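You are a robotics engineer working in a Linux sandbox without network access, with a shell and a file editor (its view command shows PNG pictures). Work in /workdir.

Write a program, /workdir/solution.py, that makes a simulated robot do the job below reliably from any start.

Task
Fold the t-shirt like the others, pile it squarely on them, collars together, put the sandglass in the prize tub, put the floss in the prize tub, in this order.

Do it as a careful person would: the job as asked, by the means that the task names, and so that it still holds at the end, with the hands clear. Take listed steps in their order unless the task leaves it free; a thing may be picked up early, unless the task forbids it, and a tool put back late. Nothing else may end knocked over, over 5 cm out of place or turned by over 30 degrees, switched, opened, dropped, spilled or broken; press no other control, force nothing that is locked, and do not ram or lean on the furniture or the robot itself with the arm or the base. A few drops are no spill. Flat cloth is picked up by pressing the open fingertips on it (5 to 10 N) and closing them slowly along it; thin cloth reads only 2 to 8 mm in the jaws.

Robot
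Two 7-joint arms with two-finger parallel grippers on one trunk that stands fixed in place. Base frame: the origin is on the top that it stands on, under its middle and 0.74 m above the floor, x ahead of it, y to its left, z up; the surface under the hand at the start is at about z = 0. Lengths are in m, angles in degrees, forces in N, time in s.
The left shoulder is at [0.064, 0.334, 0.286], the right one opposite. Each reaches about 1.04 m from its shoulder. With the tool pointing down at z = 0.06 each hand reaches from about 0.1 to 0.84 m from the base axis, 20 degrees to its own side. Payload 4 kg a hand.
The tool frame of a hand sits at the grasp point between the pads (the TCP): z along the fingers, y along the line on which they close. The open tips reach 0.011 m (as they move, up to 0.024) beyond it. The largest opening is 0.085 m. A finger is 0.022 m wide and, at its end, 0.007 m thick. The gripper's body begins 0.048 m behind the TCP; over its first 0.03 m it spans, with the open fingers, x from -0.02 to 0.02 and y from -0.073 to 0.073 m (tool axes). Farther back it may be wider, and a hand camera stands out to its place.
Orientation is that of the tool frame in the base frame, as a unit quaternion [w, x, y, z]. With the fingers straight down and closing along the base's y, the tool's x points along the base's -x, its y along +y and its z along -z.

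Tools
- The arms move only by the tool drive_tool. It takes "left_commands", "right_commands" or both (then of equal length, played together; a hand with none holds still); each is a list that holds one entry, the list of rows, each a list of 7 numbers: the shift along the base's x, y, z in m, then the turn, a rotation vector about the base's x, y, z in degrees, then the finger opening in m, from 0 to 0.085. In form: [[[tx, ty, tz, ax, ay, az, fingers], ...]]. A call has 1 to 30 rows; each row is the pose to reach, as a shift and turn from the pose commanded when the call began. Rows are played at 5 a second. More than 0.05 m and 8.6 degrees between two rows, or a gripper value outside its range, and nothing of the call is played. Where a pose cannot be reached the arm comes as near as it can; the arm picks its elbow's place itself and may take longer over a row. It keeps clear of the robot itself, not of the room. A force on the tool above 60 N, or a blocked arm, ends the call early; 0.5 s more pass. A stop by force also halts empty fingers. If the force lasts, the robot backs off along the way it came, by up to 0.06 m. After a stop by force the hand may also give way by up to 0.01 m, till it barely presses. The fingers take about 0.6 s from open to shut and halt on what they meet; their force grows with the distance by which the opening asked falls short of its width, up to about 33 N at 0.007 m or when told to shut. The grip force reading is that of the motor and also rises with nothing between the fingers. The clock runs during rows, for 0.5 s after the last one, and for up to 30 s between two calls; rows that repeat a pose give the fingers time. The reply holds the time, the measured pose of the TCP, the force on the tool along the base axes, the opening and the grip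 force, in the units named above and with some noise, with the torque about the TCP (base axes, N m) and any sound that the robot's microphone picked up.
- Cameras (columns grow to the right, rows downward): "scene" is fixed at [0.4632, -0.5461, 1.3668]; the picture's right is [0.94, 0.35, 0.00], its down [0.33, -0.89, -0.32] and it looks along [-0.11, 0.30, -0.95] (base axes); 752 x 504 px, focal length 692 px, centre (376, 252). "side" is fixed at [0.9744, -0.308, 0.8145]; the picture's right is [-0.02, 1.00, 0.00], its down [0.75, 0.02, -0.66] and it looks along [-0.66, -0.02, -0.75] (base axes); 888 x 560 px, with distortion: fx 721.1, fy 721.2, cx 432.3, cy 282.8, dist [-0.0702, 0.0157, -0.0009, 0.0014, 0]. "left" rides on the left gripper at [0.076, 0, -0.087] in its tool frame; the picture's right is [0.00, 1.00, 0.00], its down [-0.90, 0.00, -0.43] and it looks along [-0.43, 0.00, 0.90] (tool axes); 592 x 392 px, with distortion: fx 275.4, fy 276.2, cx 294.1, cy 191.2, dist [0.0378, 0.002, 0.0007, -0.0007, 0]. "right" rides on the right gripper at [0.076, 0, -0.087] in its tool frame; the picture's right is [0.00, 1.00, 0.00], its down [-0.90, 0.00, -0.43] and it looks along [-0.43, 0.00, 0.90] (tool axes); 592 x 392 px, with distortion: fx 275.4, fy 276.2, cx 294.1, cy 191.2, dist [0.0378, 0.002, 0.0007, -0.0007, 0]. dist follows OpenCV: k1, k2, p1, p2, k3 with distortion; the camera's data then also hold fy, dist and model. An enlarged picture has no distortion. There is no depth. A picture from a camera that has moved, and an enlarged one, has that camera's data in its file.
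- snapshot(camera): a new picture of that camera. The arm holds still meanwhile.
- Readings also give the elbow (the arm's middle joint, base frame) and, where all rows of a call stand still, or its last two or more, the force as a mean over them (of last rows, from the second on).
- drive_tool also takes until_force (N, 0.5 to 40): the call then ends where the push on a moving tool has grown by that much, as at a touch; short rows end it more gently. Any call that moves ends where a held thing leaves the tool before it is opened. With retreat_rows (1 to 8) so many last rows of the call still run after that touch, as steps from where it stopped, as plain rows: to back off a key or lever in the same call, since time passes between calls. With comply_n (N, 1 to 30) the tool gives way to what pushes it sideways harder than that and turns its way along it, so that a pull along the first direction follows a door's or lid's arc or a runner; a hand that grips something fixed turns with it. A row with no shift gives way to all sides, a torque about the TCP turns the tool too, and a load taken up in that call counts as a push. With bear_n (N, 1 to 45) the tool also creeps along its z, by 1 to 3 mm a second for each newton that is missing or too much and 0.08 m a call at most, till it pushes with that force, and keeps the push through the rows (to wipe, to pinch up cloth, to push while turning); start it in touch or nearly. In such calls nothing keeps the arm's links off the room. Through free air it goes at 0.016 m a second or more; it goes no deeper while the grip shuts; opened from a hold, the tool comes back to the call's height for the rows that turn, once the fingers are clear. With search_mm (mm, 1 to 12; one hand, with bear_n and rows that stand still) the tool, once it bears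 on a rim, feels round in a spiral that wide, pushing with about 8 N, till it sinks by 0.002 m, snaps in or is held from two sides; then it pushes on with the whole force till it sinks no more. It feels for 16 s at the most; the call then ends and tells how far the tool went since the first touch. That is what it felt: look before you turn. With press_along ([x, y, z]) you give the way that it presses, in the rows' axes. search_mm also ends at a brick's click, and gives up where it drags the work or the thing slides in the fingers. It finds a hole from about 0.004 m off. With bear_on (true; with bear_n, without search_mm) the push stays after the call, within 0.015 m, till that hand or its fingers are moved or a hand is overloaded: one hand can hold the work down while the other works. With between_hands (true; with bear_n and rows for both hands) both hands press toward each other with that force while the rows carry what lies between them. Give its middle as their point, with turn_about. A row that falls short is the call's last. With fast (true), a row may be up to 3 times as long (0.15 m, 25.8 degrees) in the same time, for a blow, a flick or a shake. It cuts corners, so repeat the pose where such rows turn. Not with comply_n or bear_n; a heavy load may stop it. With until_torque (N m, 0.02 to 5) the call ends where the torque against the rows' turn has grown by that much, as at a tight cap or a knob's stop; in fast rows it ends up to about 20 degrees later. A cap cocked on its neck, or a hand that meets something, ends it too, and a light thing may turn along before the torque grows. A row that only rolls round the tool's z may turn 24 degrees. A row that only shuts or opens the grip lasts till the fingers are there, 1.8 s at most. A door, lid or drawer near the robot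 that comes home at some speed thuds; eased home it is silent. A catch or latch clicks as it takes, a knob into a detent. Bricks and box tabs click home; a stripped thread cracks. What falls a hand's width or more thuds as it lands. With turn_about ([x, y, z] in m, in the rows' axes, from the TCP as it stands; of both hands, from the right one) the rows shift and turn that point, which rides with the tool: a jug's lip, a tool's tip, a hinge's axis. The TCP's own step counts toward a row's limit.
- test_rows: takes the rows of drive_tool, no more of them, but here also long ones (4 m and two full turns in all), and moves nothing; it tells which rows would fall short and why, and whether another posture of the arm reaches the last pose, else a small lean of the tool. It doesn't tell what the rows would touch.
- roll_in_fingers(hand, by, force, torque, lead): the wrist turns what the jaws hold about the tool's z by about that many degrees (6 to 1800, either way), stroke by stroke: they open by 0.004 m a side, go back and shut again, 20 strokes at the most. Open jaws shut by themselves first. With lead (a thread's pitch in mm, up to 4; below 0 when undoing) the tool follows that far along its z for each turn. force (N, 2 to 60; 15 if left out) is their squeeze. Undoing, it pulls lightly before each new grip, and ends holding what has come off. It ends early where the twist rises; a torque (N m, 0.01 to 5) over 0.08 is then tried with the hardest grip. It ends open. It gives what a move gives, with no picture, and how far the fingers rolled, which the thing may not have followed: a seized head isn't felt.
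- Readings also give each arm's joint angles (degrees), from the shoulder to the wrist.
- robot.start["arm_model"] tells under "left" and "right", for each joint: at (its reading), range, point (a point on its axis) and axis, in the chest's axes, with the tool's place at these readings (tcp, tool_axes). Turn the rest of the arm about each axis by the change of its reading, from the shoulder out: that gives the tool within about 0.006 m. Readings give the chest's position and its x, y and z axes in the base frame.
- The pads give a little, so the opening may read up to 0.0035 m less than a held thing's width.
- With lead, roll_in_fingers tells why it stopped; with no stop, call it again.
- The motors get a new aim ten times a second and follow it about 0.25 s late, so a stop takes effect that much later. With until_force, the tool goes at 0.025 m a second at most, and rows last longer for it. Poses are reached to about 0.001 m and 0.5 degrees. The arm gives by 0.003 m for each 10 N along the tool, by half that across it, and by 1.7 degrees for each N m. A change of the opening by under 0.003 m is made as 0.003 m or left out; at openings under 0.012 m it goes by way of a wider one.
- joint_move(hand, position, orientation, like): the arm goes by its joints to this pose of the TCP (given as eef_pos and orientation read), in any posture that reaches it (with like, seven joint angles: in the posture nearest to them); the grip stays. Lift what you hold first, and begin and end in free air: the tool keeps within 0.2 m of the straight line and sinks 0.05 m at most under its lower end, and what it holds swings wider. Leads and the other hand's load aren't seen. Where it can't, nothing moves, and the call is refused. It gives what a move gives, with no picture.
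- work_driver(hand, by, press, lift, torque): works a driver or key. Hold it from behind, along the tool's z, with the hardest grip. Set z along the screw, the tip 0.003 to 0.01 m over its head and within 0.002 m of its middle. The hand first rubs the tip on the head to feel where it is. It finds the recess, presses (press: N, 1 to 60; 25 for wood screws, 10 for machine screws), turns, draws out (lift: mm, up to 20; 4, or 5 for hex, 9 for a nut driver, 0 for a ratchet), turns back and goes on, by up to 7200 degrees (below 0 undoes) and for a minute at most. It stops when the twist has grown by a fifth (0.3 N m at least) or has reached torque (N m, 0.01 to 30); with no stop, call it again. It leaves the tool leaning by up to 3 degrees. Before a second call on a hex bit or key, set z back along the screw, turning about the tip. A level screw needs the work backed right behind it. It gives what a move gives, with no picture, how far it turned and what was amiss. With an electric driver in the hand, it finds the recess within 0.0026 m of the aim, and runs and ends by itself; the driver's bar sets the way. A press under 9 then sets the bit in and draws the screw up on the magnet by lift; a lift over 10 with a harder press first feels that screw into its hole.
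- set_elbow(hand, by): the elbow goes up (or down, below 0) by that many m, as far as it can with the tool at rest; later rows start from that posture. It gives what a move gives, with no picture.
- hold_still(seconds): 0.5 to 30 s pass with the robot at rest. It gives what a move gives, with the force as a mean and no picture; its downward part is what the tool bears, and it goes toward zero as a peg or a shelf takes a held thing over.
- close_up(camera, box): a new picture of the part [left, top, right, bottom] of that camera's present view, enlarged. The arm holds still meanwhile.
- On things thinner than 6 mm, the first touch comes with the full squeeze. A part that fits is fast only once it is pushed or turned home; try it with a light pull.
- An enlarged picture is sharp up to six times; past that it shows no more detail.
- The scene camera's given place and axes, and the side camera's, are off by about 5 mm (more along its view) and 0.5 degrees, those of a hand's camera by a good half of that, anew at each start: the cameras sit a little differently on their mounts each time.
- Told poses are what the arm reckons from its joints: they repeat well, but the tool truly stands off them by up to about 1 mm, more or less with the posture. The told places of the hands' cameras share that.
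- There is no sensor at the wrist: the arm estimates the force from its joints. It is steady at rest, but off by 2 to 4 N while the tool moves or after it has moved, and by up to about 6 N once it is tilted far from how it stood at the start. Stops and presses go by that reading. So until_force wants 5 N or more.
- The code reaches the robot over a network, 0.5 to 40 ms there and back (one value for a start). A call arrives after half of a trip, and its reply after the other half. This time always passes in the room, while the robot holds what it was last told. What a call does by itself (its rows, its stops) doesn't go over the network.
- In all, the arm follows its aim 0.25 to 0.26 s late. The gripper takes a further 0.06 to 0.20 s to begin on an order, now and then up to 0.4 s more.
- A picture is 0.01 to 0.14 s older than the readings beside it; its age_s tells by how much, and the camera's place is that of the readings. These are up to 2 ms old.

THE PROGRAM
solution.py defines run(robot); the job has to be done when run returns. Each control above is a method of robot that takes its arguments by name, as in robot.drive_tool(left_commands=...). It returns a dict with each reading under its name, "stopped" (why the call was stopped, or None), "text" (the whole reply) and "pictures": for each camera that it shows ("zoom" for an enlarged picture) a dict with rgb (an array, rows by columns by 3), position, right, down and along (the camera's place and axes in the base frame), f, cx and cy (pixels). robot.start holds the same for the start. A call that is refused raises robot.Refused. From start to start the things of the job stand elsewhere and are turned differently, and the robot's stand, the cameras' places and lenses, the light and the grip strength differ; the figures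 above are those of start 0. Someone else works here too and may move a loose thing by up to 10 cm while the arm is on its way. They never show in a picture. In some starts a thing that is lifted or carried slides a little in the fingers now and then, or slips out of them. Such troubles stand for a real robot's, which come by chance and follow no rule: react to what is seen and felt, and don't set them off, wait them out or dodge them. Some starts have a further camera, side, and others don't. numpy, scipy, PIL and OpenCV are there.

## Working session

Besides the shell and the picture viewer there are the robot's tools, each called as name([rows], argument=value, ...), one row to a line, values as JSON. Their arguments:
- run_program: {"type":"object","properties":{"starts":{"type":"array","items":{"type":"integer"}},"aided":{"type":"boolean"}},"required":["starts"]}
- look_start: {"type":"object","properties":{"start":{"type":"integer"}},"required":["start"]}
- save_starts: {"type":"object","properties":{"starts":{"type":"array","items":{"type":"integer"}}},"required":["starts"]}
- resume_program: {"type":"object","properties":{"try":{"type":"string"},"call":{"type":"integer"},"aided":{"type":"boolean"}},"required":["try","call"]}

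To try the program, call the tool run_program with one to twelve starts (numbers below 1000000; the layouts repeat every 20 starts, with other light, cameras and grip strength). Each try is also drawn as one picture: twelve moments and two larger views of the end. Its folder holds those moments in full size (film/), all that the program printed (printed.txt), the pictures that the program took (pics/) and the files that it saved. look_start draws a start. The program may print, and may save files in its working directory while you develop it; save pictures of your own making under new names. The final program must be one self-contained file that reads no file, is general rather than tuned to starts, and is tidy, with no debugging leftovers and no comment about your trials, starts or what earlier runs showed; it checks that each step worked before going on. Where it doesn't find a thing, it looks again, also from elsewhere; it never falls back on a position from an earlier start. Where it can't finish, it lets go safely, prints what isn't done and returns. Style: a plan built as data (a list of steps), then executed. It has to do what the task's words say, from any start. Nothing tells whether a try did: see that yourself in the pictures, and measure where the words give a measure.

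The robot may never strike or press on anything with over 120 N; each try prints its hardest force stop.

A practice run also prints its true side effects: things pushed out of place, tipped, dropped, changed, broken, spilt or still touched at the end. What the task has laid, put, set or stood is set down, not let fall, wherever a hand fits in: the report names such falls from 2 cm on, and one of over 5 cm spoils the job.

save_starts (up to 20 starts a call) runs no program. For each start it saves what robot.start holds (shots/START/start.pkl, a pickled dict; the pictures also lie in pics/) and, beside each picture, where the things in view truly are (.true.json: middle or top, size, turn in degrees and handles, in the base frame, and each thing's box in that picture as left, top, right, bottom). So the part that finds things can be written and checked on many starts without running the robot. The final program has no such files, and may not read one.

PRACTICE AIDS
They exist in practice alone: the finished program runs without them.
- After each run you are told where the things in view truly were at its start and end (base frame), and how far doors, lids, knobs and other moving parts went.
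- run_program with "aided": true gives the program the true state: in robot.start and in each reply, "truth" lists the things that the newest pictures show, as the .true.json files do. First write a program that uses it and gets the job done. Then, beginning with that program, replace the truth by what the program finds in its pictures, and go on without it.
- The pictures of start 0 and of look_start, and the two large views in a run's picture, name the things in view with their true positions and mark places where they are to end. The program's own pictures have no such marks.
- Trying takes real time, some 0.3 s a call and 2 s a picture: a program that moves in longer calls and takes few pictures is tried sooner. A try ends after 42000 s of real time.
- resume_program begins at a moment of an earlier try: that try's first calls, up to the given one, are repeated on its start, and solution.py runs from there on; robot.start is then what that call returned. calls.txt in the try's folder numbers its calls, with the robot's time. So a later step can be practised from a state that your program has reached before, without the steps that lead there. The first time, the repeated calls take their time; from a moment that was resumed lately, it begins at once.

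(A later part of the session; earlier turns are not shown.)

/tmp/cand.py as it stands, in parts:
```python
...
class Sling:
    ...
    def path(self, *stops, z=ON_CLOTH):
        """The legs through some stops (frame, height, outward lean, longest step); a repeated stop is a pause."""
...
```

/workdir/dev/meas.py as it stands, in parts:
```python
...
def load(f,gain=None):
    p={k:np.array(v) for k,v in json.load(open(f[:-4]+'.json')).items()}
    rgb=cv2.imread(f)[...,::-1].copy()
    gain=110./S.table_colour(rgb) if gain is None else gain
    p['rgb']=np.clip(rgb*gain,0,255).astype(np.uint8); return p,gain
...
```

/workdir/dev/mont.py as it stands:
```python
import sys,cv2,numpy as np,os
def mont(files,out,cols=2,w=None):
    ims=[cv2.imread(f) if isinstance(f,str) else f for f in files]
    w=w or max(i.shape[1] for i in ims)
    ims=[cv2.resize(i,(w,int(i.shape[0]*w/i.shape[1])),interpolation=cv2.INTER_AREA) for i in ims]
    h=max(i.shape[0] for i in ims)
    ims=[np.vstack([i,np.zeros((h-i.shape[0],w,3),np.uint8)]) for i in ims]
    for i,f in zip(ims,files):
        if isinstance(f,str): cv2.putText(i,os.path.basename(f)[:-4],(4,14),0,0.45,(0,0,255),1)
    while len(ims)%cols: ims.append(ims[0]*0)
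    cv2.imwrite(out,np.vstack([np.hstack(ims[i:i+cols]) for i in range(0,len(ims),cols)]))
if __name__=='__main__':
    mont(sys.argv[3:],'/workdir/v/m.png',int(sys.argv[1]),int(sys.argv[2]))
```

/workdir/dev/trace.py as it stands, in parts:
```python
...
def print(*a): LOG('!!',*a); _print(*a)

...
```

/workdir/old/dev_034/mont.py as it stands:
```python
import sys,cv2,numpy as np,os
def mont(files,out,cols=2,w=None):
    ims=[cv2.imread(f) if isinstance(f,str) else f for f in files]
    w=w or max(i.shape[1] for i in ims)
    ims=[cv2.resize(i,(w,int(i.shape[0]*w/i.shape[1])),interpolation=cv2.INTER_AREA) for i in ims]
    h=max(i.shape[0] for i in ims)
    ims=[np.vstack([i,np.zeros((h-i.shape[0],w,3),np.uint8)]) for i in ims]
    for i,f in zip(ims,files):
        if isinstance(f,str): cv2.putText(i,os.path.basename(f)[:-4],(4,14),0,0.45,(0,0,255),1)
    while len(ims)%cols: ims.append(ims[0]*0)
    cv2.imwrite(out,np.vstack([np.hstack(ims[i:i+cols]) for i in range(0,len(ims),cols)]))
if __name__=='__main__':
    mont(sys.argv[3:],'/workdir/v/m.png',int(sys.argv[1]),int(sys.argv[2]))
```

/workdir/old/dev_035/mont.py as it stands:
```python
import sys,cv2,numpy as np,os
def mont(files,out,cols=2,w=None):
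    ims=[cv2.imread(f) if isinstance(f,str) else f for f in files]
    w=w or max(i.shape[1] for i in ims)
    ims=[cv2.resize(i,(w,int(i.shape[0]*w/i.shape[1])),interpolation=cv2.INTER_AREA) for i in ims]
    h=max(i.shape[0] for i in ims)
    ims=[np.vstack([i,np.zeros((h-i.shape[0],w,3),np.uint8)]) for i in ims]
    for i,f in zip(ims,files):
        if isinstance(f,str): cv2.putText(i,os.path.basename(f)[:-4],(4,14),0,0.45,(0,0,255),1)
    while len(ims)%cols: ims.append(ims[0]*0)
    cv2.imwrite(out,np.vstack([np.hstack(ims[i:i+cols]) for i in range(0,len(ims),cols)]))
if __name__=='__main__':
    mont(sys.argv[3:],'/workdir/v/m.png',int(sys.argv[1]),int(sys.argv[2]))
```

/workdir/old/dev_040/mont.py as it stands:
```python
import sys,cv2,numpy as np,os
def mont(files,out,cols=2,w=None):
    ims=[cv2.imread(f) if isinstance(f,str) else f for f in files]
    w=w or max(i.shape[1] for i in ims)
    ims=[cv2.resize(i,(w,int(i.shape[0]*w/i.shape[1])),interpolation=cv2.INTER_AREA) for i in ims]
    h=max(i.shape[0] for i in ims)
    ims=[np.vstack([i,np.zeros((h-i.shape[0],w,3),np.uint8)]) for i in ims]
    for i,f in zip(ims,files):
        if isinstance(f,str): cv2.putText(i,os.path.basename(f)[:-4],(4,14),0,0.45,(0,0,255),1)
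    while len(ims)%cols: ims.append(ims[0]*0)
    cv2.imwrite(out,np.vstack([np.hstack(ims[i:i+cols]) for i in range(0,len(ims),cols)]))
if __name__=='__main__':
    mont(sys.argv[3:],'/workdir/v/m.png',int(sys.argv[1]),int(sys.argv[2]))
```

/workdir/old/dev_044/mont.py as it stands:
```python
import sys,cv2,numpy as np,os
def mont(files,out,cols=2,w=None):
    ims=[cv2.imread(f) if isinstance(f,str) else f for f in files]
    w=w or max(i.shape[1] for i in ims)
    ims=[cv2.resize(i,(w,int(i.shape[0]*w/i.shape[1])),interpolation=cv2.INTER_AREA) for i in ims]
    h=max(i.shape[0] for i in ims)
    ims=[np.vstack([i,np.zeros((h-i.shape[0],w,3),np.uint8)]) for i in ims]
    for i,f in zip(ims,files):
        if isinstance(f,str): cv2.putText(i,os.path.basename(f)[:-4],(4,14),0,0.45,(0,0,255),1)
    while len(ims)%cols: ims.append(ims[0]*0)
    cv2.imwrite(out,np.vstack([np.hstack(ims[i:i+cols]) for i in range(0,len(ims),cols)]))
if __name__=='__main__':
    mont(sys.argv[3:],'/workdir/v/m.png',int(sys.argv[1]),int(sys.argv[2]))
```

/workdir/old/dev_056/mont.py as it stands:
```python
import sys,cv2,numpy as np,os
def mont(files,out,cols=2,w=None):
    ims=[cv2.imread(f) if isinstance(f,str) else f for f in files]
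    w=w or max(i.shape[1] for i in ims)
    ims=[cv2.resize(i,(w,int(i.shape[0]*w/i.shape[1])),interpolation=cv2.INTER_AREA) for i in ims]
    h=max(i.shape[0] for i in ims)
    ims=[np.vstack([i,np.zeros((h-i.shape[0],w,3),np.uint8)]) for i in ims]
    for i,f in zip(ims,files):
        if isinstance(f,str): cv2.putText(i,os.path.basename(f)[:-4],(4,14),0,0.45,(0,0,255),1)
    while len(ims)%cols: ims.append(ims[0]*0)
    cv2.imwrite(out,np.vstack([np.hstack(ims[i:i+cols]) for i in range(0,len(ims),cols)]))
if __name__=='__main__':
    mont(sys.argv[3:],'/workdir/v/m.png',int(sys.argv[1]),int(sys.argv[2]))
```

```bash
cd /workdir && sed -n 900,1460p solution.py | head -c 29000
```

```text
        top, eye = self.pile.top if self.pile else self.feel_height("left", xy), picture["position"]
        outline, mark = (eye[:2] + (points - eye[:2]) * (eye[2] - top) / (eye[2] - 0.05)
                         for points in (contour_of(mask), points_of(tooth)))
        frame, length, width = enclosing_box(outline)
        frame.angle = wrap(frame.angle + 180 * (frame.local(mark).mean(0)[0] < 0))
        self.pile = Pile(frame, length, width, top)

    def feel_height(self, hand, xy):
        above = easy(hand, at(xy, 0.135), 180.0, 0.0)
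        if not (self.arms.travel({hand: above}) and self.touch_down(hand, 0.035, 0.003)):
            raise Trouble("the pile's height cannot be felt")
        top = self.arms.position(hand)[2] - TIP
        self.arms.move({hand: above}, fast=True)
        return top

    def see_cloth(self, z=0.005):
        """Looks at the loose shirt, from further places as long as it is not wholly in view."""
        xy, pictures = self.places["shirt"], []
        for _ in range(4):
            xy = np.clip(xy, (0.28, -0.45), (0.6, 0.45))
            pictures.append(self.eyes.look(xy, 0.63))
            rgb, seen = top_view(pictures, z)
            found = blobs(orange(rgb) & seen & ~self.pile.zone(0.01), 0.01)
            found = [blob for blob in found if area_of(blob & ~self.pile.zone(0.06)) > 0.003]
            if not found:
                raise Spoiled("the shirt is not where it was left")
            cloth = Cloth(found[0], rgb)
            cut = cloth.contour[sample(distance_to(~seen), cloth.contour) < 0.004]
            if not len(cut):
                break
            xy = (cut[np.argmax(norm(cut - xy))] + cloth.centre) / 2
        self.places["shirt"] = (cloth.points.min(0) + cloth.points.max(0)) / 2
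        return cloth

    def find_places(self, footprint, stations, angles, sway, overhang=0.0):
        """The best frame for each angle as (cost, frame), cheapest first: the footprint and the hands at the first
        station have room, all stations are easy to reach, and cloth that sways so far about the second one
        spares the sandglass."""
        points = np.vstack([outline_points(footprint, 0.03), inner_points(footprint, 0.05)])
        down, hanging = (np.array(list(holds.values())) for _, _, holds in stations[:2])
        places = []
        for angle in angles:
            frames = Frame(PLACES[:, None], angle)
            room, hand_room = (self.clearance(frames.world(part), overhang).min(1) for part in (points, down))
            gap = norm(frames.world(hanging).mean(1) - self.places["sandglass"])
            cost = (2 * np.maximum(0.025 - room, 0) + 0.15 * np.maximum(0.08 - room, 0)
                    + 3 * np.maximum(0.06 - hand_room, 0) + np.maximum(sway - gap, 0) + 5e-5 * abs(wrap(angle, 90)))
            likely = np.argsort(cost)[:400]
            cost = cost[likely] + effort(Frame(PLACES[likely], angle), stations)
            places.append((cost.min(), Frame(PLACES[likely[np.argmin(cost)]], angle)))
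        return sorted(places, key=lambda place: place[0])

    def has_room(self, grips):
        return self.clearance(np.array([grip.xy for grip in grips])).min() > 0.025

    # ---- taking cloth up and laying it down

    def approach(self, grips, paths, level=0.0):
        """Brings the hands over their pinches; gives the first of some paths that is in reach from there, or None."""
        rest = {hand: rest_pose(hand) for hand in HANDS}
        above = {hand: grip.hover(hand, level + HOVER) for hand, grip in grips.items()}
        down = {hand: grip.pose(hand, level + ON_CLOTH) for hand, grip in grips.items()}
        if self.arms.travel(rest | above):
            for legs in paths:
                if self.arms.reaches(down, *legs):
                    return legs
        self.arms.travel(rest)
        return None

    def pinch(self, grips, level=0.0, least=THIN):
        """Presses the open fingertips on the cloth and closes them slowly along it."""
        z = level + ON_CLOTH
        self.arms.move(*({hand: grip.pose(hand, height) for hand, grip in grips.items()} for height in (z + 0.03, z)),
                       fast=True)
        closing = [{hand: grip.pose(hand, z, share) + np.r_[0.0006, 0.0006, np.zeros(5)] * (-1) ** k
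                    for hand, grip in grips.items()} for k, share in enumerate((0.75, 0.5, 0.3, 0.0, 0.0))]
        self.arms.move({hand: aim() for hand in grips} | {"rows": 2}, *closing, bear_n=7)
        self.arms.laden.update({hand: True for hand in grips})
        if len(self.holders(least)) < len(grips):
            self.release(grips, 0.03, -SWEEP * np.mean([grip.inward for grip in grips.values()], 0), 0.01)
            raise Trouble("the fingers missed the cloth or a part of it")

    def holders(self, least=THIN):
        return [hand for hand in HANDS if self.arms.laden[hand] and self.arms.opening(hand) > least]

    def release(self, hands, opening=0.03, sweep=(0.0, 0.0), rise=0.0):
        """Opens the hands and lifts them; a sweep before that smooths a pinched edge out."""
        swept, clear = {"step": 0.015 + rise / 2}, {}
        for hand in hands:
            pose = self.arms.pose[hand]
            end = pose[:3] + at(sweep, rise)
            swept[hand] = aim(end, lean=least_lean(hand, end, wish=pose[4:6], most=10))
            clear[hand] = easy(hand, end + (0.12 - rise) * UP, pose[3])
        if not self.arms.move({hand: aim(grip=opening) for hand in hands}, *[swept] * any(sweep), clear, fast=True):
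            self.arms.move(clear, fast=True)
        self.arms.laden.update({hand: False for hand in hands})

    def carry(self, legs, least=THIN):
        """Moves held cloth; if that fails, what is still held is laid down in the open."""
        hands = self.holders()
        if not self.arms.move(*legs, fast=True) or self.holders(least) != hands:
            self.lay_aside()
            raise Spoiled("the shirt slipped or the arms were held up")

    def lay_aside(self):
        keeper = self.holders()[:1]
        free = [hand for hand in HANDS if self.arms.laden[hand] and hand not in keeper]
        if free:
            self.release(free)
            self.arms.travel({hand: rest_pose(hand) for hand in free})
        for hand in keeper:
            pose = self.arms.pose[hand].copy()
            for _, target in self.strand_places(hand):
                sling = Sling.of({hand: Grip(pose[:2], pose[3])}, Frame(pose[:2], target.angle))
                legs = sling.laying(pose[:2], target, 0.49, z=pose[2])
                if self.arms.reaches(*legs) and self.arms.move(*legs, fast=True):
                    self.release(keeper)
                    return

    def lay(self, cloth, options, length):
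        """Lays the shirt in the easiest of some ways that is in reach; gives where the hands let go."""
        possible = [option for option in options if option.cost < np.inf]
        for option in sorted(possible, key=lambda option: option.cost)[:12]:
            start, target = option.start, option.target
            whole_turn = target.angle - start.angle
            ends = {hand: target.world(start.local(grip.xy)) for hand, grip in option.grips.items()}
            grips = {hand: replace(grip, yaw=best_yaw(hand, grip.yaw, [(grip.xy, 0), (ends[hand], whole_turn)]))
                     for hand, grip in option.grips.items()}
            sling = Sling.of(grips, start)
            legs = self.approach(grips, (sling.laying(cloth.centre, target, length, option.spare, turn, peel)
                                         for peel in (True, False)[not option.turns_over:] for turn in (0.4, 0.8)))
            if legs:
                self.pinch(grips)
                self.carry(legs)
                by_edge = any(grip.tilt for grip in grips.values())
                self.release(grips, 0.024 if by_edge else 0.04, -SWEEP * by_edge * toward(target.angle))
                self.places["shirt"] = target.world(((length - option.spare) / 2 - 0.02, 0.0))
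                return list(ends.values())
        return None

    # ---- spreading

    def strand_places(self, hand):
        stations = laying_stations({hand: (0.0, 0.0)}, 0.49) + [(0.5, 0.03, {hand: (0, 0), OTHER[hand]: (0.46, 0)})]
        return self.find_places(drape(0.02, 0.5, 0.2), stations, -90 * SIDE[hand] + np.arange(-70, 71, 10), 0.22)

    def lay_by_tip(self, cloth, away_from):
        """Hangs the shirt from its farthest tip and draws it out; the end that trails is then a true corner."""
        tips, options = cloth.contour[::3], []
        for hand in HANDS:
            merit = (norm(tips - away_from) - 2 * np.maximum(0.05 - self.clearance(tips), 0)
                     - 3 * strain(hand, at(tips, ON_CLOTH)) - 0.01 * np.abs(tips[:, 1] - SHOULDER[hand][1]))
            grip = cloth.tip_grip(tips[np.argmax(merit)])
            for cost, target in self.strand_places(hand)[:4]:
                start = Frame(grip.xy, target.angle + wrap(grip.yaw - target.angle))
                options.append(Lay(0.3 * cost - merit.max(), {hand: grip}, start, target))
        return self.lay(cloth, options, 0.49)

    def lay_by_corners(self, cloth, corners):
        """Hangs the shirt from two of its tips and draws it down toward the robot."""
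        grips = [cloth.tip_grip(corner) for corner in corners]
        if not self.has_room(grips):
            return None
        span = norm(grips[0].xy - grips[1].xy)
        stations = laying_stations({hand: (0.0, SIDE[hand] * span / 2) for hand in HANDS}, 0.33)
        stations.append((0.7, 0.03, {hand: (0.29, SIDE[hand] * 0.15) for hand in HANDS}))
        places = self.find_places(drape(span, 0.33, 0.38), stations, range(-50, 51, 10), 0.28)
        orders = [dict(zip(hands, grips)) for hands in itertools.permutations(HANDS)]
        return self.lay(cloth, [Lay(cost + grip_effort(taken), taken, pair_frame(taken), target)
                                for taken in orders for cost, target in places[:4]], 0.33)

    def hem_places(self, half, side, turns_over):
        """Groups of places for a lay by the hem, with the left hand on one side: (added cost, spare length, places).
        Turning the shirt over may tuck a sleeve under it, so that is rather done on the way than in the last lay."""
        held = {hand: (BITE, side * SIDE[hand] * half) for hand in HANDS}
        if side > 0:
            stations = laying_stations(held, 0.42) + FOLD_STATIONS
            yield 0.7 * turns_over, 0.0, self.find_places(SHIRT, stations, range(-40, 41, 5), 0.36)
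        next_holds = [held] if side > 0 else [held, {hand: held[OTHER[hand]] for hand in HANDS}]
        for spare in (0.0, 0.08):
            stations = laying_stations(held, 0.42, spare) + [(2.0, 0.03, holds) for holds in next_holds]
            footprint = np.vstack([np.minimum(SHIRT, (0.44 - spare, 1)), HEM_CORNERS[::-1] - (0.02, 0)])
            angles = (-80, -70, -60, 60, 70, 80) if side > 0 else (90, 100, 260, 270)
            yield 0.5 + spare / 2, spare, self.find_places(footprint, stations, angles, 0.3, 0.06)

    def lay_by_hem(self, cloth, frame):
        """Lays the shirt face down from its hem's corners: ready to fold, or else turned part of the way."""
        grips = cloth.hem_grips(frame)
        if not self.has_room(grips):
            return None
        half, face_up, options = norm(grips[0].xy - grips[1].xy) / 2, cloth.face_up(frame), []
        for hands, side in zip(itertools.permutations(HANDS), (-1, 1) if face_up else (1, -1)):
            taken = dict(zip(hands, grips))
            start, reaching = pair_frame(taken, side), grip_effort(taken)
            if reaching < np.inf:
                options += [Lay(cost + added + reaching + 3e-4 * abs(target.angle - start.angle), taken, start,
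                                target.ahead(BITE), spare, face_up)
                            for added, spare, places in self.hem_places(half, side, face_up)
                            for cost, target in places[:4]]
        return self.lay(cloth, options, 0.42)

    def take_off_pile(self):
        """Takes a badly piled shirt back onto the table."""
        grips = {"left": Grip(self.pile.frame.origin, 180.0)}
        lift = [{"left": easy("left", at(self.pile.frame.origin, 0.4), 180.0), "step": 0.04}]
        if not self.approach(grips, [lift], self.pile.top):
            raise Trouble("the shirt on the pile is out of reach")
        self.pinch(grips, self.pile.top + 0.006)
        self.carry(lift)
        self.lay_aside()
        raise Trouble("the shirt had to be taken off the pile")

    def spread(self):
        """Unfolds the shirt corner by corner until it lies flat and face down with its hem toward the robot."""
        self.survey()
        if self.places["shirt"] is None:
            self.take_off_pile()
        done, ends = [None], []
        for _ in range(24):
            cloth = self.see_cloth()
            laid_by_hem = done[-1] == "hem"
            whole = cloth.match(BODY, SHIRT, heading(cloth.centre - np.mean(ends, 0)) if laid_by_hem else None)
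            frame = whole.frame
            flat = (whole.cover > 0.985 and whole.stray < 0.012 and cloth.hem_error(frame) < 0.02
                    and cloth.sleeves_out(frame))
            if flat and not cloth.face_up(frame) and abs(frame.angle) < 50 and effort(frame, FOLD_STATIONS) < 0.12:
                self.shirt = frame
                return
            for how, lay, handle in self.next_lays(cloth, whole, [cloth.tip_near(end) for end in ends], done):
                ends = lay(cloth, handle)
                if ends:
                    done.append(how)
                    break
            else:
                raise Trouble("no way to lay the shirt is in reach")
        raise Trouble("the shirt does not come to lie flat")

    def next_lays(self, cloth, whole, ends, done):
        """The lays that suit the cloth's shape, the most advanced first: (name, skill, what it takes hold of)."""
        outlines = (LAID_BY_SLEEVES, LAID_ASKEW, LAID_ASKEW * (1, -1)) if 0.45 < whole.cover < 0.9 else ()
        shapes = [whole] + [cloth.match(outline, outline) for outline in outlines]
        hem = min((shape.frame for shape in shapes[:2]), key=cloth.hem_error)
        again = done[-1] == "hem" and abs(hem.angle) < 50
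        if cloth.hem_error(hem) < (0.02 if again else 0.03) and whole.cover > 0.62 and done[-4:] != ["hem"] * 4:
            yield "hem", self.lay_by_hem, hem
        best = max(shapes, key=lambda shape: shape.fit)
        if best.fit > 0.68 and done[-1] != "tip" and done[-2:] != ["sleeves"] * 2:
            yield "sleeves", self.lay_by_corners, [cloth.tip_near(tip) for tip in best.frame.world(SLEEVE_TIPS)]
        if done[-1] == "ends":
            trailing = cloth.contour[np.argmax(np.abs((cloth.contour - ends[0]) @ leftward(ends[1] - ends[0])))]
            partner = ends[int(norm(trailing - ends[1]) > norm(trailing - ends[0]) + 0.08)]
            yield "trailing", self.lay_by_corners, [partner, cloth.tip_near(trailing, 0.03)]
        anchor = ends[0] if done[-1] == "tip" else cloth.centre
        farthest = cloth.contour[np.argmax(norm(cloth.contour - anchor))]
        if done[-1] == "tip" and norm(farthest - anchor) > 0.43:
            yield "ends", self.lay_by_corners, [anchor, farthest]
        yield "tip", self.lay_by_tip, anchor

    # ---- folding

    def see_shirt(self, core, whole, z, least_cover=0.93, most_stray=0.04):
        """Looks at the shirt, which must have the given outline, and updates its frame."""
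        cloth = self.see_cloth(z)
        match = cloth.match(core, whole, self.shirt.angle)
        if match.cover < least_cover or match.stray > most_stray:
            raise Spoiled("the shirt has not the shape that it should have by now")
        self.shirt = match.frame
        return cloth

    def fold_over(self, starts, ends, yaws, inward, end_height, arc=0.88, bite=BITE):
        """Lays an edge over from the starts to the ends, in the shirt's frame, with the cloth hanging plumb."""
        inward, grips, legs = self.shirt.angle + inward, {}, []
        for hand, xy in starts.items():
            xy = self.shirt.world(xy)
            grips[hand] = edge_grip(xy, inward, within_wrist(hand, xy, self.shirt.angle + yaws[hand]), bite)
        if len(grips) == 2 and norm(grips["left"].xy - grips["right"].xy) < 0.18:
            grips = {hand: replace(grip, close_beside=True) for hand, grip in grips.items()}
        ways = {hand: self.shirt.world(xy) - bite * toward(inward) - grips[hand].xy for hand, xy in ends.items()}
        count = 2 * max(3, round(max(map(norm, ways.values())) / 0.05))
        for share in np.linspace(0, 1, count + 1)[np.r_[1:count + 1, count]]:
            low, rise = ON_CLOTH + (end_height - ON_CLOTH) * share, arc * min(share, 1 - share)
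            places = {hand: at(grips[hand].xy + way * share, low + rise * norm(way)) for hand, way in ways.items()}
            legs.append({hand: on_tips(easy(hand, places[hand], grip.yaw)) for hand, grip in grips.items()})
        if not self.approach(grips, [legs]):
            raise Spoiled("the fold is out of reach")
        self.pinch(grips)
        self.carry(legs)
        self.release(grips, 0.024, SWEEP * toward(inward))

    def fold_side(self, side, done):
        """Folds one side with its sleeve onto the back; the sides that are done lie folded already."""
        cloth = self.see_shirt(folded(BODY, done), folded(SHIRT, done), 0.005)
        local = self.shirt.local(cloth.contour)
        sleeve = local[(local[:, 0] > 0.3) & (local[:, 0] < 0.33)]
        tip = sleeve[np.argmax(sleeve @ (0.1, side))]
        near, far = HANDS if side < 0 else HANDS[::-1]
        starts = {near: (0.018, cloth.extent(self.shirt, 1, side, (0.01, 0.035))), far: tip - (0.0, 0.004 * side)}
        crease = cloth.edge(self.shirt, side, 0.02, 0.16) - side * FLAP
        toward_neck = np.clip(0.8 * (cloth.neck(self.shirt) + side * HALF_WIDTH - crease), -0.01, 0.01)
        creases = {near: crease, far: crease + toward_neck}
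        ends = {hand: (a, 2 * creases[hand] - b) for hand, (a, b) in starts.items()}
        self.fold_over(starts, ends, {near: 180, far: 180}, -90 * side, 0.036)

    def tuck_in(self):
        """Folds in what still sticks out at the sides, such as a sleeve that lay under the shirt."""
        for _ in range(3):
            excess, a, b = self.see_shirt(STRIP, STRIP, 0.01).bulge(self.shirt)
            if excess < 0.009:
                return
            hand, side = ("left", 1) if b > 0 else ("right", -1)
            self.fold_over({hand: (a, b)}, {hand: (a, side * 0.03)}, {hand: 180}, -90 * side, 0.042,
                           bite=min(excess, BITE))
        raise Spoiled("something keeps sticking out at the side")

    def fold_half(self):
        """Folds the hem over onto the shoulders."""
        cloth = self.see_shirt(STRIP, STRIP, 0.01)
        shoulders = cloth.extent(self.shirt, 0, 1, (-HALF_WIDTH, HALF_WIDTH)) - 0.022
        starts = {hand: (cloth.extent(self.shirt, 0, -1, (b - 0.01, b + 0.01)), b) for hand, b in HOLDS.items()}
        self.fold_over(starts, {hand: (shoulders, b) for hand, b in HOLDS.items()}, CAMERAS_APART, 0, 0.044, 0.95)
        self.places["shirt"] = self.shirt.world((0.32, 0.0))

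    def pile_up(self):
        """Lifts the folded shirt by its open end and draws it down onto the pile, fold first and front up."""
        self.measure_pile(self.pile.frame.origin)
        cloth = self.see_shirt(PACKET, PACKET, 0.015, 0.9, 0.06)
        frame, top = self.shirt, self.pile.top
        self.check_square(cloth, frame.ahead(PACKET[:, 0].mean()))
        start = frame.ahead(cloth.extent(frame, 0, -1, (-0.07, 0.07)) + HANG)
        bites = {hand: cloth.extent(start, 0, 1, (b - 0.01, b + 0.01)) for hand, b in HOLDS.items()}
        grips = {hand: edge_grip(start.world((bite, HOLDS[hand])), start.angle + 180, start.angle + CAMERAS_APART[hand],
                                 bite, scoop=8) for hand, bite in bites.items()}
        self.pile.frame = self.pile.frame.ahead(-CREEP)
        end = self.pile.frame.ahead(np.mean(list(bites.values())) - self.pile.length / 2 - 0.009)
        over, down = (end.ahead(0.225), top + 0.275, 0, 0.05), (end, top + 0.037, 10, 0.03)
        hanging = [(start.ahead(-0.045), 0.13, 0, 0.04), (start.ahead(-0.155), 0.25, 0, 0.05),
                   (start.ahead(-0.165), top + 0.275, 0, 0.05)]
        sling = Sling.of(grips, start)
        legs = sling.path(*hanging, *[over] * 6, (end.ahead(0.215), top + 0.216, 0, 0.03),
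                          (end.ahead(0.06), top + 0.086, 6, 0.03), down, down)
        if not self.approach(grips, [legs]):
            raise Trouble("the way to the pile is out of reach")
        self.pinch(grips, least=THICK)
        lifted = len(sling.path(*hanging))
        self.carry(legs[:lifted], 0.9 * THICK)
        self.carry(legs[lifted:])
        self.release(HANDS, 0.03, -0.04 * toward(end.angle), 0.015)

    def smooth_collar(self):
        """Strokes the piled shirt's collar, lower each time, until it lies over the others and is flat or taut."""
        frame = self.pile.frame
        before = self.see_pile().print_place(frame)
        for depth in STROKE_DEPTHS:
            self.stroke(frame, self.pile.top - depth)
            cloth = self.see_pile()
            taut = norm(cloth.print_place(frame) - before) > 0.004
            _, neckline = cloth.neckline(frame, rectangle(-0.07, 0.03, -0.04, 0.04), NECKLINES[0])
            if neckline < -0.025 and (taut or depth > FLAT):
                self.check_pile(cloth)
                return
        raise Spoiled("the collar does not come to lie over the others")

    def stroke(self, frame, level):
        """Draws spread fingertips over the collar as far as the pile's edge."""
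        places = (at(frame.world((a, 0.0)), level + z) for a, z in COLLAR_STROKE)
        above, down, end, clear = ({"left": on_tips(easy("left", p, frame.angle + 180, 0.07))} for p in places)
        if self.arms.travel(above):
            self.arms.move(down | {"step": 0.03}, down, end | {"step": 0.015}, end, clear)

    def see_pile(self):
        picture = self.eyes.look(self.pile.frame.origin, 0.52, ["left"])
        rgb, seen = top_view([picture], self.pile.top + 0.012)
        found = [Cloth(blob, rgb) for blob in blobs(orange(rgb) & seen & self.pile.zone(0.15), 0.015)[:1]]
        if not found or not found[0].print.any():
            raise Spoiled("the shirt's front does not show on the pile")
        return found[0]

    def check_pile(self, cloth):
        """Makes sure that the shirt lies square on the pile with its print smooth and in its place."""
        self.check_square(cloth, self.pile.frame)
        if area_of(cloth.print) < 0.0043 or (np.abs(cloth.print_place(self.pile.frame) - (0.036, 0)) > 0.02).any():
            raise Spoiled("the front of the folded shirt is not smooth and straight")

    def check_square(self, cloth, frame):
        """Makes sure that cloth is a folded shirt of the pile's size, square about a frame's origin."""
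        outline, size = frame.local(cloth.contour), np.array([self.pile.length, self.pile.width]) + 0.01
        if (np.abs(outline) > size / 2 + 0.021).any():
            raise Spoiled("the folded shirt does not lie square")
        edges = {side: cloth.edge(frame, side, -0.08, 0.08) for side in (1, -1)}
        sticking_out = max((side * (outline[:, 1] - b)).max() for side, b in edges.items())
        if edges[1] - edges[-1] > size[1] + 0.02 or sticking_out > 0.015:
            raise Spoiled("something sticks out of the folded shirt")

    # ---- the prizes

    def sign_of(self, name, picture, z, near):
        """The points of a thing's colour in a picture, taken at the height z, or None."""
        rgb, seen = top_view([picture], z)
        colour, least = SIGNS[name]
        found = blobs(colour(rgb) & seen & (distance_to(painted(near + rectangle(0, RES, 0, RES))) < 0.2), least / 2)
        if not found:
            return None
        close = grown(found[0], 0.055)
        return np.vstack([points_of(blob) for blob in found if (blob & close).any()])

    def find(self, name, z, hand="right"):
        """Brings the camera straight over a thing; gives its box, with the picture."""
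        for _ in range(6):
            picture = self.eyes.look(self.places[name], z + 0.26, [hand])
            points = self.sign_of(name, picture, z, self.places[name])
            if points is None:
                self.survey()
                continue
            frame, length, width = enclosing_box(points)
            off, self.places[name] = norm(frame.origin - self.places[name]), frame.origin
            if off < 0.015:
                return frame, length, width, picture
        raise Trouble(f"the {name} cannot be found")

    def still_at(self, name, hand, z, frame, length, width):
        """Whether a thing, seen from where the hand is now, still lies in its box."""
        points = self.sign_of(name, self.eyes.picture(hand, NEAR_BOX), z, frame.origin)
        if points is None:
            return False
        inside = (np.abs(frame.local(points)) < (length / 2 + 0.008, width / 2 + 0.008)).all(1)
        return inside.mean() > (0.9 if name == "tub" else 0.4)

    def touch_down(self, hand, z, step):
        """Lowers a hand to a height or until it meets something; tells if it met something."""
        self.arms.move({hand: aim(at(self.arms.pose[hand], z)), "step": step}, until_force=6)
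        return bool(self.arms.last["stopped"])

    def grasp(self, name, hand):
        """Takes a prize across its narrow side; gives its height and the height of the TCP over its foot."""
        prize = PRIZES[name]
        frame, length, width, picture = self.find(name, FLOOR + prize.height, hand)
        slim = length > 1.45 * width
        standing = slim == (name == "floss")
        height = prize.height if standing else 0.022
        if not standing:
            frame, length, width = enclosing_box(self.sign_of(name, picture, height, frame.origin))
        neighbour = self.sign_of(prize.neighbour, picture, RIM, frame.origin)
        way = frame.angle if slim or not standing or neighbour is None else heading(neighbour.mean(0) - frame.origin)
        level = FLOOR + max(height - 0.01, 0.024)
        hover = easy(hand, at(frame.origin, FLOOR + height + 0.06), best_yaw(hand, way, [(frame.origin, 0)]), OPEN)
        if not self.arms.travel({hand: hover}):
            raise Trouble(f"the hand does not get to the {name}")
        if not self.still_at(name, hand, FLOOR + height, frame, length, width):
            raise Trouble(f"the {name} has moved")
        self.arms.move({hand: aim(at(frame.origin, FLOOR + height + 0.035), grip=min(width + 0.026, OPEN))})
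        if self.touch_down(hand, level, 0.005) and self.arms.position(hand)[2] > level + 0.008:
            self.release([hand], OPEN)
            raise Trouble(f"the fingers met something on their way to the {name}")
        shut = max(width - 0.012, 0.0)
        self.arms.move({hand: aim(grip=shut), "rows": 2})
        self.arms.laden[hand] = True
        if self.arms.opening(hand) < shut + 0.003:
            self.release([hand], width + 0.026)
            raise Trouble(f"the fingers missed the {name}")
        return self.arms.position(hand)[2] - FLOOR

    def check_held(self, name, hand):
        if self.arms.opening(hand) < self.arms.pose[hand][6] + 0.003:
            self.release([hand], 0.05)
            raise Trouble(f"the {name} slipped from the fingers")

    def in_tub(self, name, tub, picture):
        points = self.sign_of(name, picture, RIM, tub.origin)
        return points is not None and (np.abs(tub.local(points.mean(0))) < (0.052, 0.048)).all()

    def spots_in_tub(self, name, tub, picture):
        """The prize's spots in the tub's quarters, in the tub's frame, the one farthest from the other prize first."""
        prize = PRIZES[name]
        other = self.places[prize.neighbour]
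        if self.in_tub(prize.neighbour, tub, picture):
            other = self.sign_of(prize.neighbour, picture, RIM, tub.origin)
        spots = np.array(list(itertools.product((1, -1), repeat=2))) * prize.spot
        return sorted(spots, key=lambda spot: -np.min(norm(tub.world(spot) - other)))

    def put_in_tub(self, name):
        """Sets a prize down on the tub's floor and makes sure that it is there."""
        hand = "right"
        tub, length, width, picture = self.find("tub", RIM, hand)
        if self.in_tub(name, tub, picture):
            return
        spots = self.spots_in_tub(name, tub, picture)
        hang = self.grasp(name, hand)
        high = FLOOR + PRIZES["sandglass"].height + hang + 0.025
        for _ in range(6):
            xy = tub.world(spots[0])
            over_spot = easy(hand, at(xy, high), best_yaw(hand, tub.angle, [(xy, 0)]))
            for pose in (aim(at(self.arms.pose[hand], high)), over_spot):
                self.arms.move({hand: po
```

```bash
cd /workdir && cat > dev/rej.py <<'E'
# montage of the pile pictures round the first (rejected) piling
import sys,glob,json,cv2,numpy as np
sys.path.insert(0,'/workdir/dev')
from mont import mont
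ims=[]
for arg in sys.argv[2:]:
    s,v=arg.split(':'); bx,by=map(float,v.split(','))
    fs=sorted(glob.glob(f'/workdir/runs/{sys.argv[1]}_start{s}/pics/*zoom.png'))
    near=[i for i,f in enumerate(fs) if np.hypot(*(np.array(json.load(open(f[:-4]+'.json'))['position'][:2])-(bx,by)))<0.07]
    groups=np.split(near,np.flatnonzero(np.diff(near)>1)+1)
    print(s,[[fs[i].split('/')[-1][:3] for i in g] for g in groups])
    k=[j for j in range(1,len(groups)) if groups[j][0]-groups[j-1][-1]<=3][0]
    g=groups[k]
    for i in (groups[k-1][0]-1,g[0]-1,g[0],g[-1]):
        im=cv2.imread(fs[i]); cv2.putText(im,s+' '+fs[i].split('/')[-1][:3],(5,25),0,0.9,(0,0,255),2); ims.append(im)
mont(ims,'/workdir/v/m.png',4,490)
E
python3 dev/rej.py 060 320:0.451,0.372 323:0.453,0.321 329:0.492,0.298 333:0.42,0.408 339:0.581,0.422
python3 - <<'E'
import numpy as np
D={320:((.384,-.394,111),(.358,-.373,.041),(.399,-.408,.027)),321:((.454,-.288,106),(.432,-.273,.041),(.467,-.304,.027)),323:((.45,-.384,-93),(.435,-.358,.041),(.459,-.404,.027)),326:((.421,-.337,87),(.408,-.309,.041),(.429,-.358,.027)),327:((.397,-.289,73),(.374,-.31,.041),(.414,-.274,.027)),329:((.396,-.437,99),(.375,-.42,.041),(.407,-.46,.027)),330:((.425,-.341,104),(.413,-.371,.041),(.423,-.32,.027)),332:((.327,-.398,94),(.31,-.377,.041),(.336,-.423,.027)),333:((.354,-.339,80),(.338,-.308,.041),(.357,-.358,.027)),337:((.435,-.248,74),(.409,-.275,.041),(.448,-.231,.027)),339:((.456,-.236,88),(.44,-.208,.041),(.464,-.256,.027)),357:((.435,-.248,74),(.408,-.269,.041),(.446,-.231,.027))}
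for s,(t,a,b) in D.items():
    u=np.array([np.cos(np.radians(t[2])),np.sin(np.radians(t[2]))]); v=np.array([-u[1],u[0]])
    print(s,*[np.round([(np.array(p[:2])-t[:2])@u,(np.array(p[:2])-t[:2])@v,p[2]],3) for p in (a,b)])
E
```

```text
320 [['008'], ['316'], ['333', '339', '346', '353', '360', '366', '374', '380'], ['501'], ['519', '525', '532', '538', '546', '552', '559', '565']]
323 [['009'], ['153'], ['172', '178', '186', '193', '201', '207', '215', '221'], ['346'], ['364', '370', '376', '384', '390', '397', '404', '411']]
329 [['008'], ['132'], ['151', '158', '164', '171', '177', '184', '191', '197'], ['452'], ['469', '475', '481', '487', '493', '499', '507', '513']]
333 [['008'], ['136'], ['156', '162', '169', '177', '183', '191', '198', '205'], ['408'], ['426', '433', '439', '446', '452', '460', '466', '473']]
339 [['008'], ['131'], ['147'], ['278'], ['294', '300', '306', '313', '319', '325', '331', '338']]
320 [0.029 0.017 0.041] [-0.018 -0.009  0.027]
321 [0.02  0.017 0.041] [-0.019 -0.008  0.027]
323 [-0.025 -0.016  0.041] [0.02  0.01  0.027]
326 [0.027 0.014 0.041] [-0.021 -0.009  0.027]
327 [-0.027  0.016  0.041] [ 0.019 -0.012  0.027]
329 [0.02  0.018 0.041] [-0.024 -0.007  0.027]
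330 [-0.026  0.019  0.041] [ 0.021 -0.003  0.027]
332 [0.022 0.015 0.041] [-0.026 -0.007  0.027]
333 [0.028 0.021 0.041] [-0.018 -0.006  0.027]
337 [-0.033  0.018  0.041] [ 0.02  -0.008  0.027]
339 [0.027 0.017 0.041] [-0.02  -0.009  0.027]
357 [-0.028  0.02   0.041] [ 0.019 -0.006  0.027]
```

View /workdir/v/m.png

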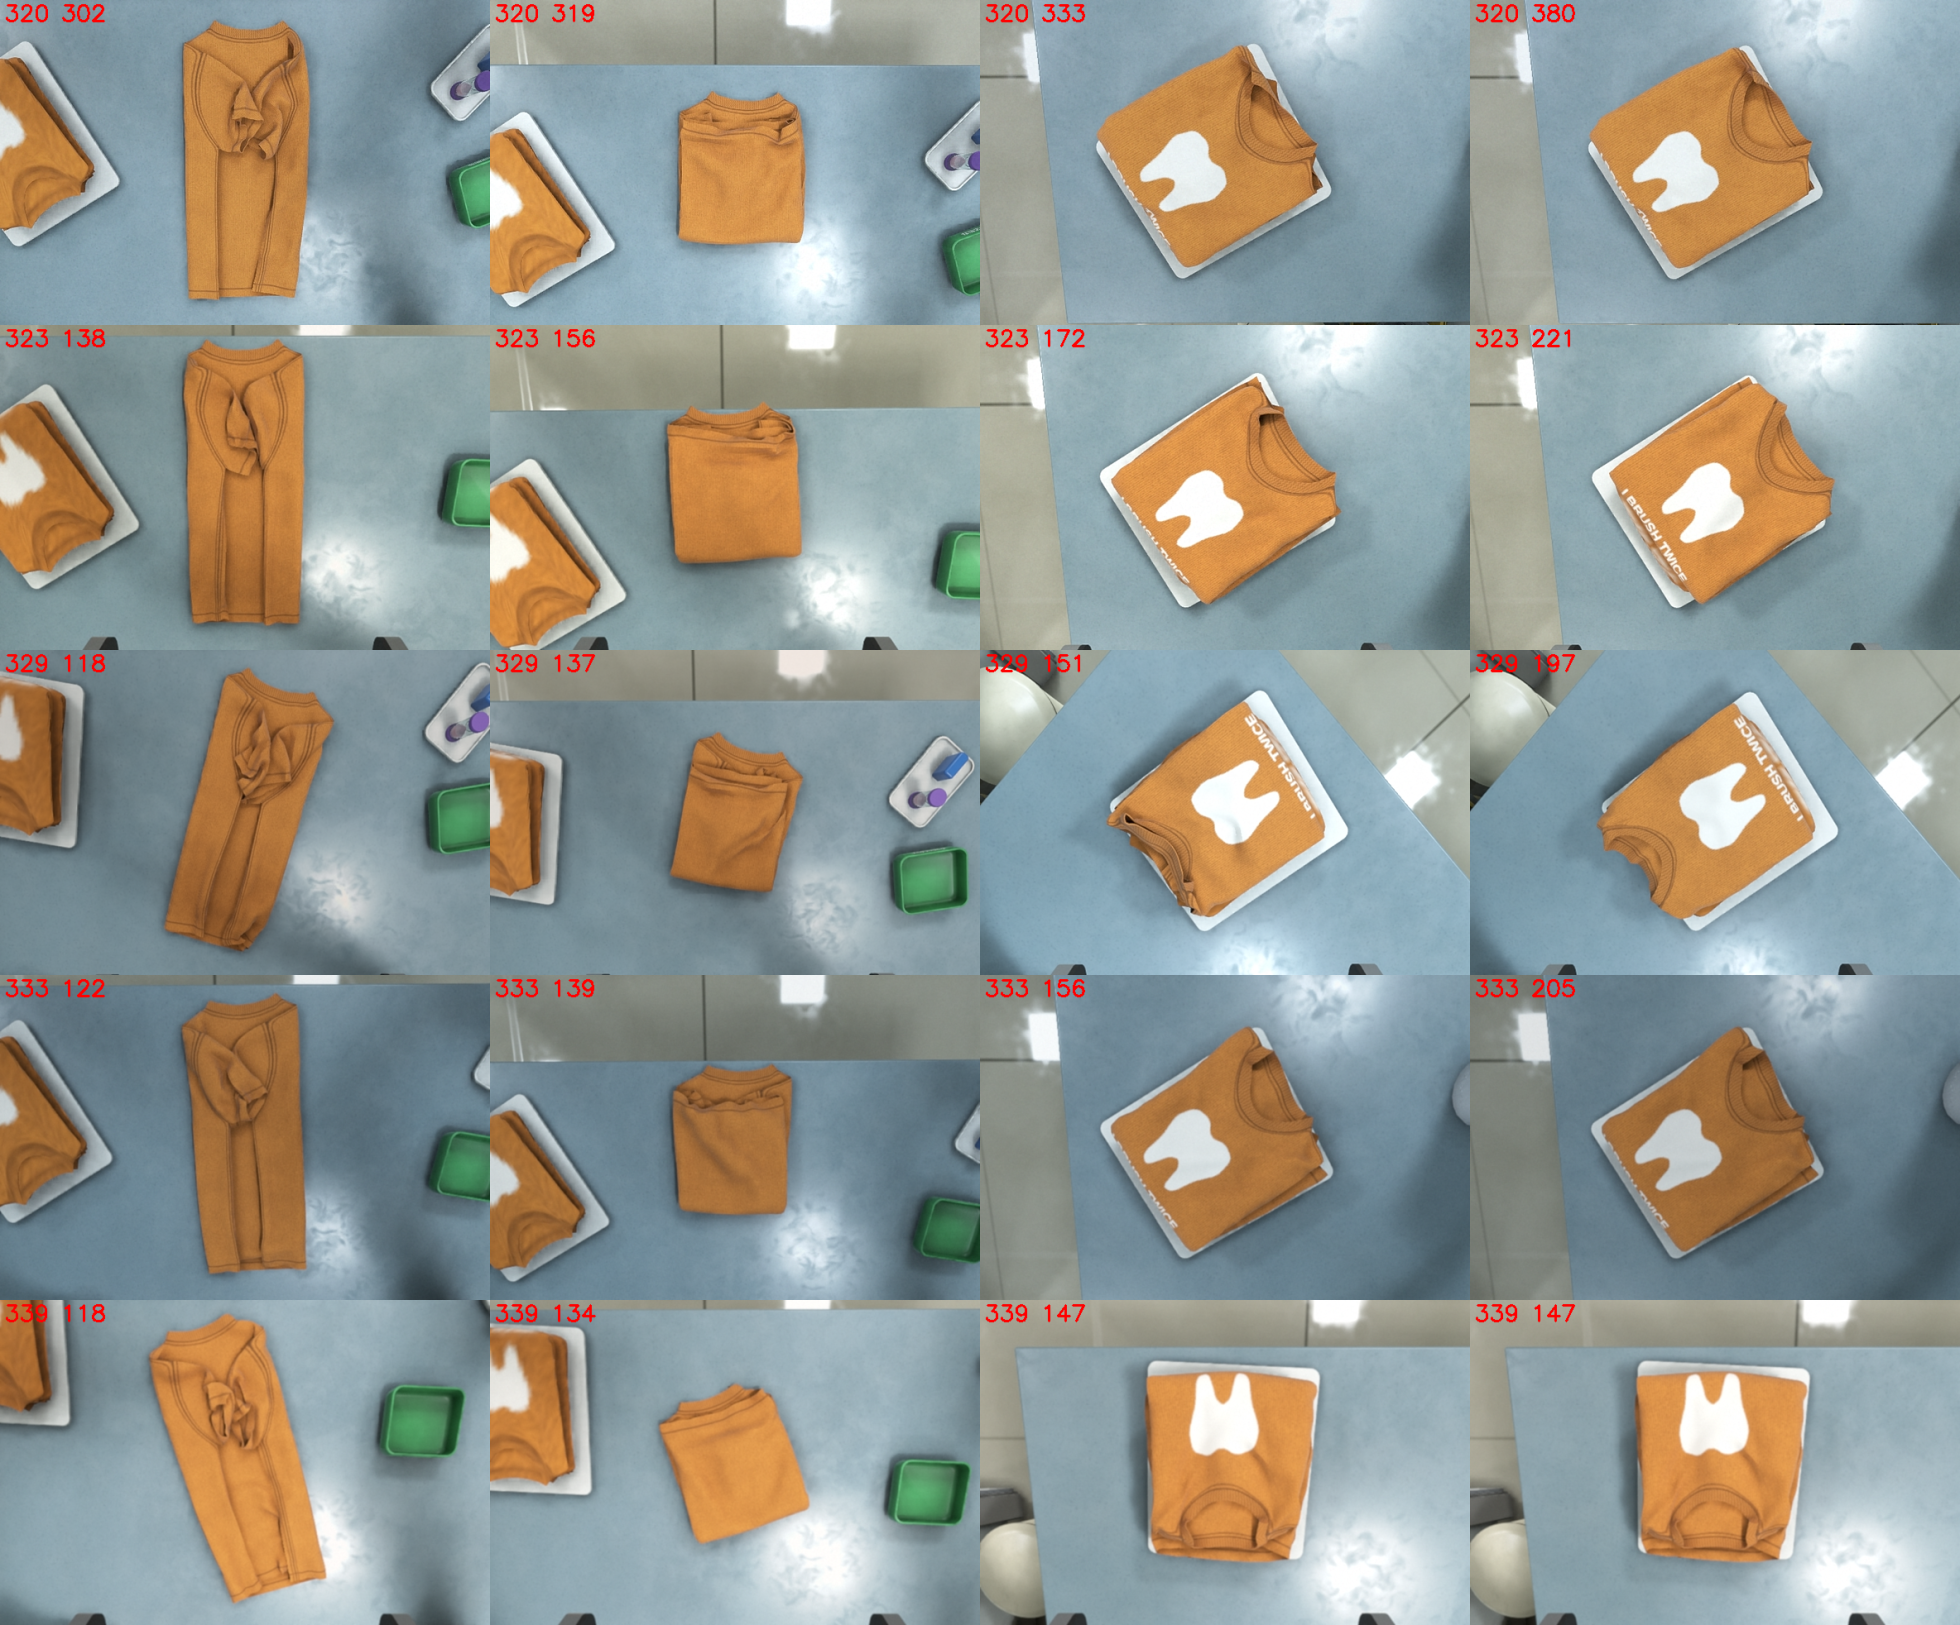

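```bash
cd /workdir && sed -n 1365,1460p solution.py
```

```text
    def in_tub(self, name, tub, picture):
        points = self.sign_of(name, picture, RIM, tub.origin)
        return points is not None and (np.abs(tub.local(points.mean(0))) < (0.052, 0.048)).all()

    def spots_in_tub(self, name, tub, picture):
        """The prize's spots in the tub's quarters, in the tub's frame, the one farthest from the other prize first."""
        prize = PRIZES[name]
        other = self.places[prize.neighbour]
        if self.in_tub(prize.neighbour, tub, picture):
            other = self.sign_of(prize.neighbour, picture, RIM, tub.origin)
        spots = np.array(list(itertools.product((1, -1), repeat=2))) * prize.spot
        return sorted(spots, key=lambda spot: -np.min(norm(tub.world(spot) - other)))

    def put_in_tub(self, name):
        """Sets a prize down on the tub's floor and makes sure that it is there."""
        hand = "right"
        tub, length, width, picture = self.find("tub", RIM, hand)
        if self.in_tub(name, tub, picture):
            return
        spots = self.spots_in_tub(name, tub, picture)
        hang = self.grasp(name, hand)
        high = FLOOR + PRIZES["sandglass"].height + hang + 0.025
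        for _ in range(6):
            xy = tub.world(spots[0])
            over_spot = easy(hand, at(xy, high), best_yaw(hand, tub.angle, [(xy, 0)]))
            for pose in (aim(at(self.arms.pose[hand], high)), over_spot):
                self.arms.move({hand: pose})
                self.check_held(name, hand)
            if not self.still_at("tub", hand, RIM, tub, length, width):
                moved, length, width, _ = self.find("tub", RIM, hand)
                tub = Frame(moved.origin, tub.angle + wrap(moved.angle - tub.angle, 180))
                continue
            self.touch_down(hand, FLOOR + hang - 0.005, 0.005)
            self.check_held(name, hand)
            if self.arms.position(hand)[2] < FLOOR + hang + 0.02:
                break
            spots = spots[1:] + spots[:1]
        else:
            raise Trouble(f"there is no room in the tub for the {name}")
        self.release([hand], self.arms.opening(hand) + 0.012)
        self.places[name] = xy
        tub, _, _, picture = self.find("tub", RIM, hand)
        if not self.in_tub(name, tub, picture):
            raise Trouble(f"the {name} is not in the tub")

    def stand_clear(self):
        """Lets go of whatever is held, low over the table, and takes the hands away."""
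        for hand in HANDS:
            if self.arms.laden[hand]:
                self.touch_down(hand, 0.035, 0.005)
                self.release([hand], 0.05)
        self.arms.travel({hand: rest_pose(hand) for hand in HANDS})


# ---------------------------------------------------------------- the plan

@dataclass
class Step:
    what: str
    skill: object
    arguments: tuple = ()
    tries: int = 4


PLAN = [
    Step("spread the t-shirt face down", Job.spread, tries=8),
    Step("fold in its right side", Job.fold_side, (-1, ())),
    Step("fold in its left side", Job.fold_side, (1, (-1,))),
    Step("tuck in what sticks out", Job.tuck_in),
    Step("fold it in half", Job.fold_half),
    Step("lay it on the pile", Job.pile_up),
    Step("smooth its collar onto the others", Job.smooth_collar),
    Step("put the sandglass in the prize tub", Job.put_in_tub, ("sandglass",), tries=6),
    Step("put the floss in the prize tub", Job.put_in_tub, ("floss",), tries=6),
]


def run(robot):
    """Works through the plan; a step that fails is tried again, and a spoiled shirt starts the plan anew."""
    job, index, failures = Job(robot), 0, [0] * len(PLAN)
    while index < len(PLAN):
        step = PLAN[index]
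        try:
            step.skill(job, *step.arguments)
            index += 1
        except (Trouble, robot.Refused) as trouble:
            print(f"{step.what}: {trouble}")
            failures[index] += 1
            job.stand_clear()
            if failures[index] >= step.tries:
                print("Not done:", "; ".join(rest.what for rest in PLAN[index:]))
                return
            if isinstance(trouble, Spoiled):
                index = 0
    job.stand_clear()
```

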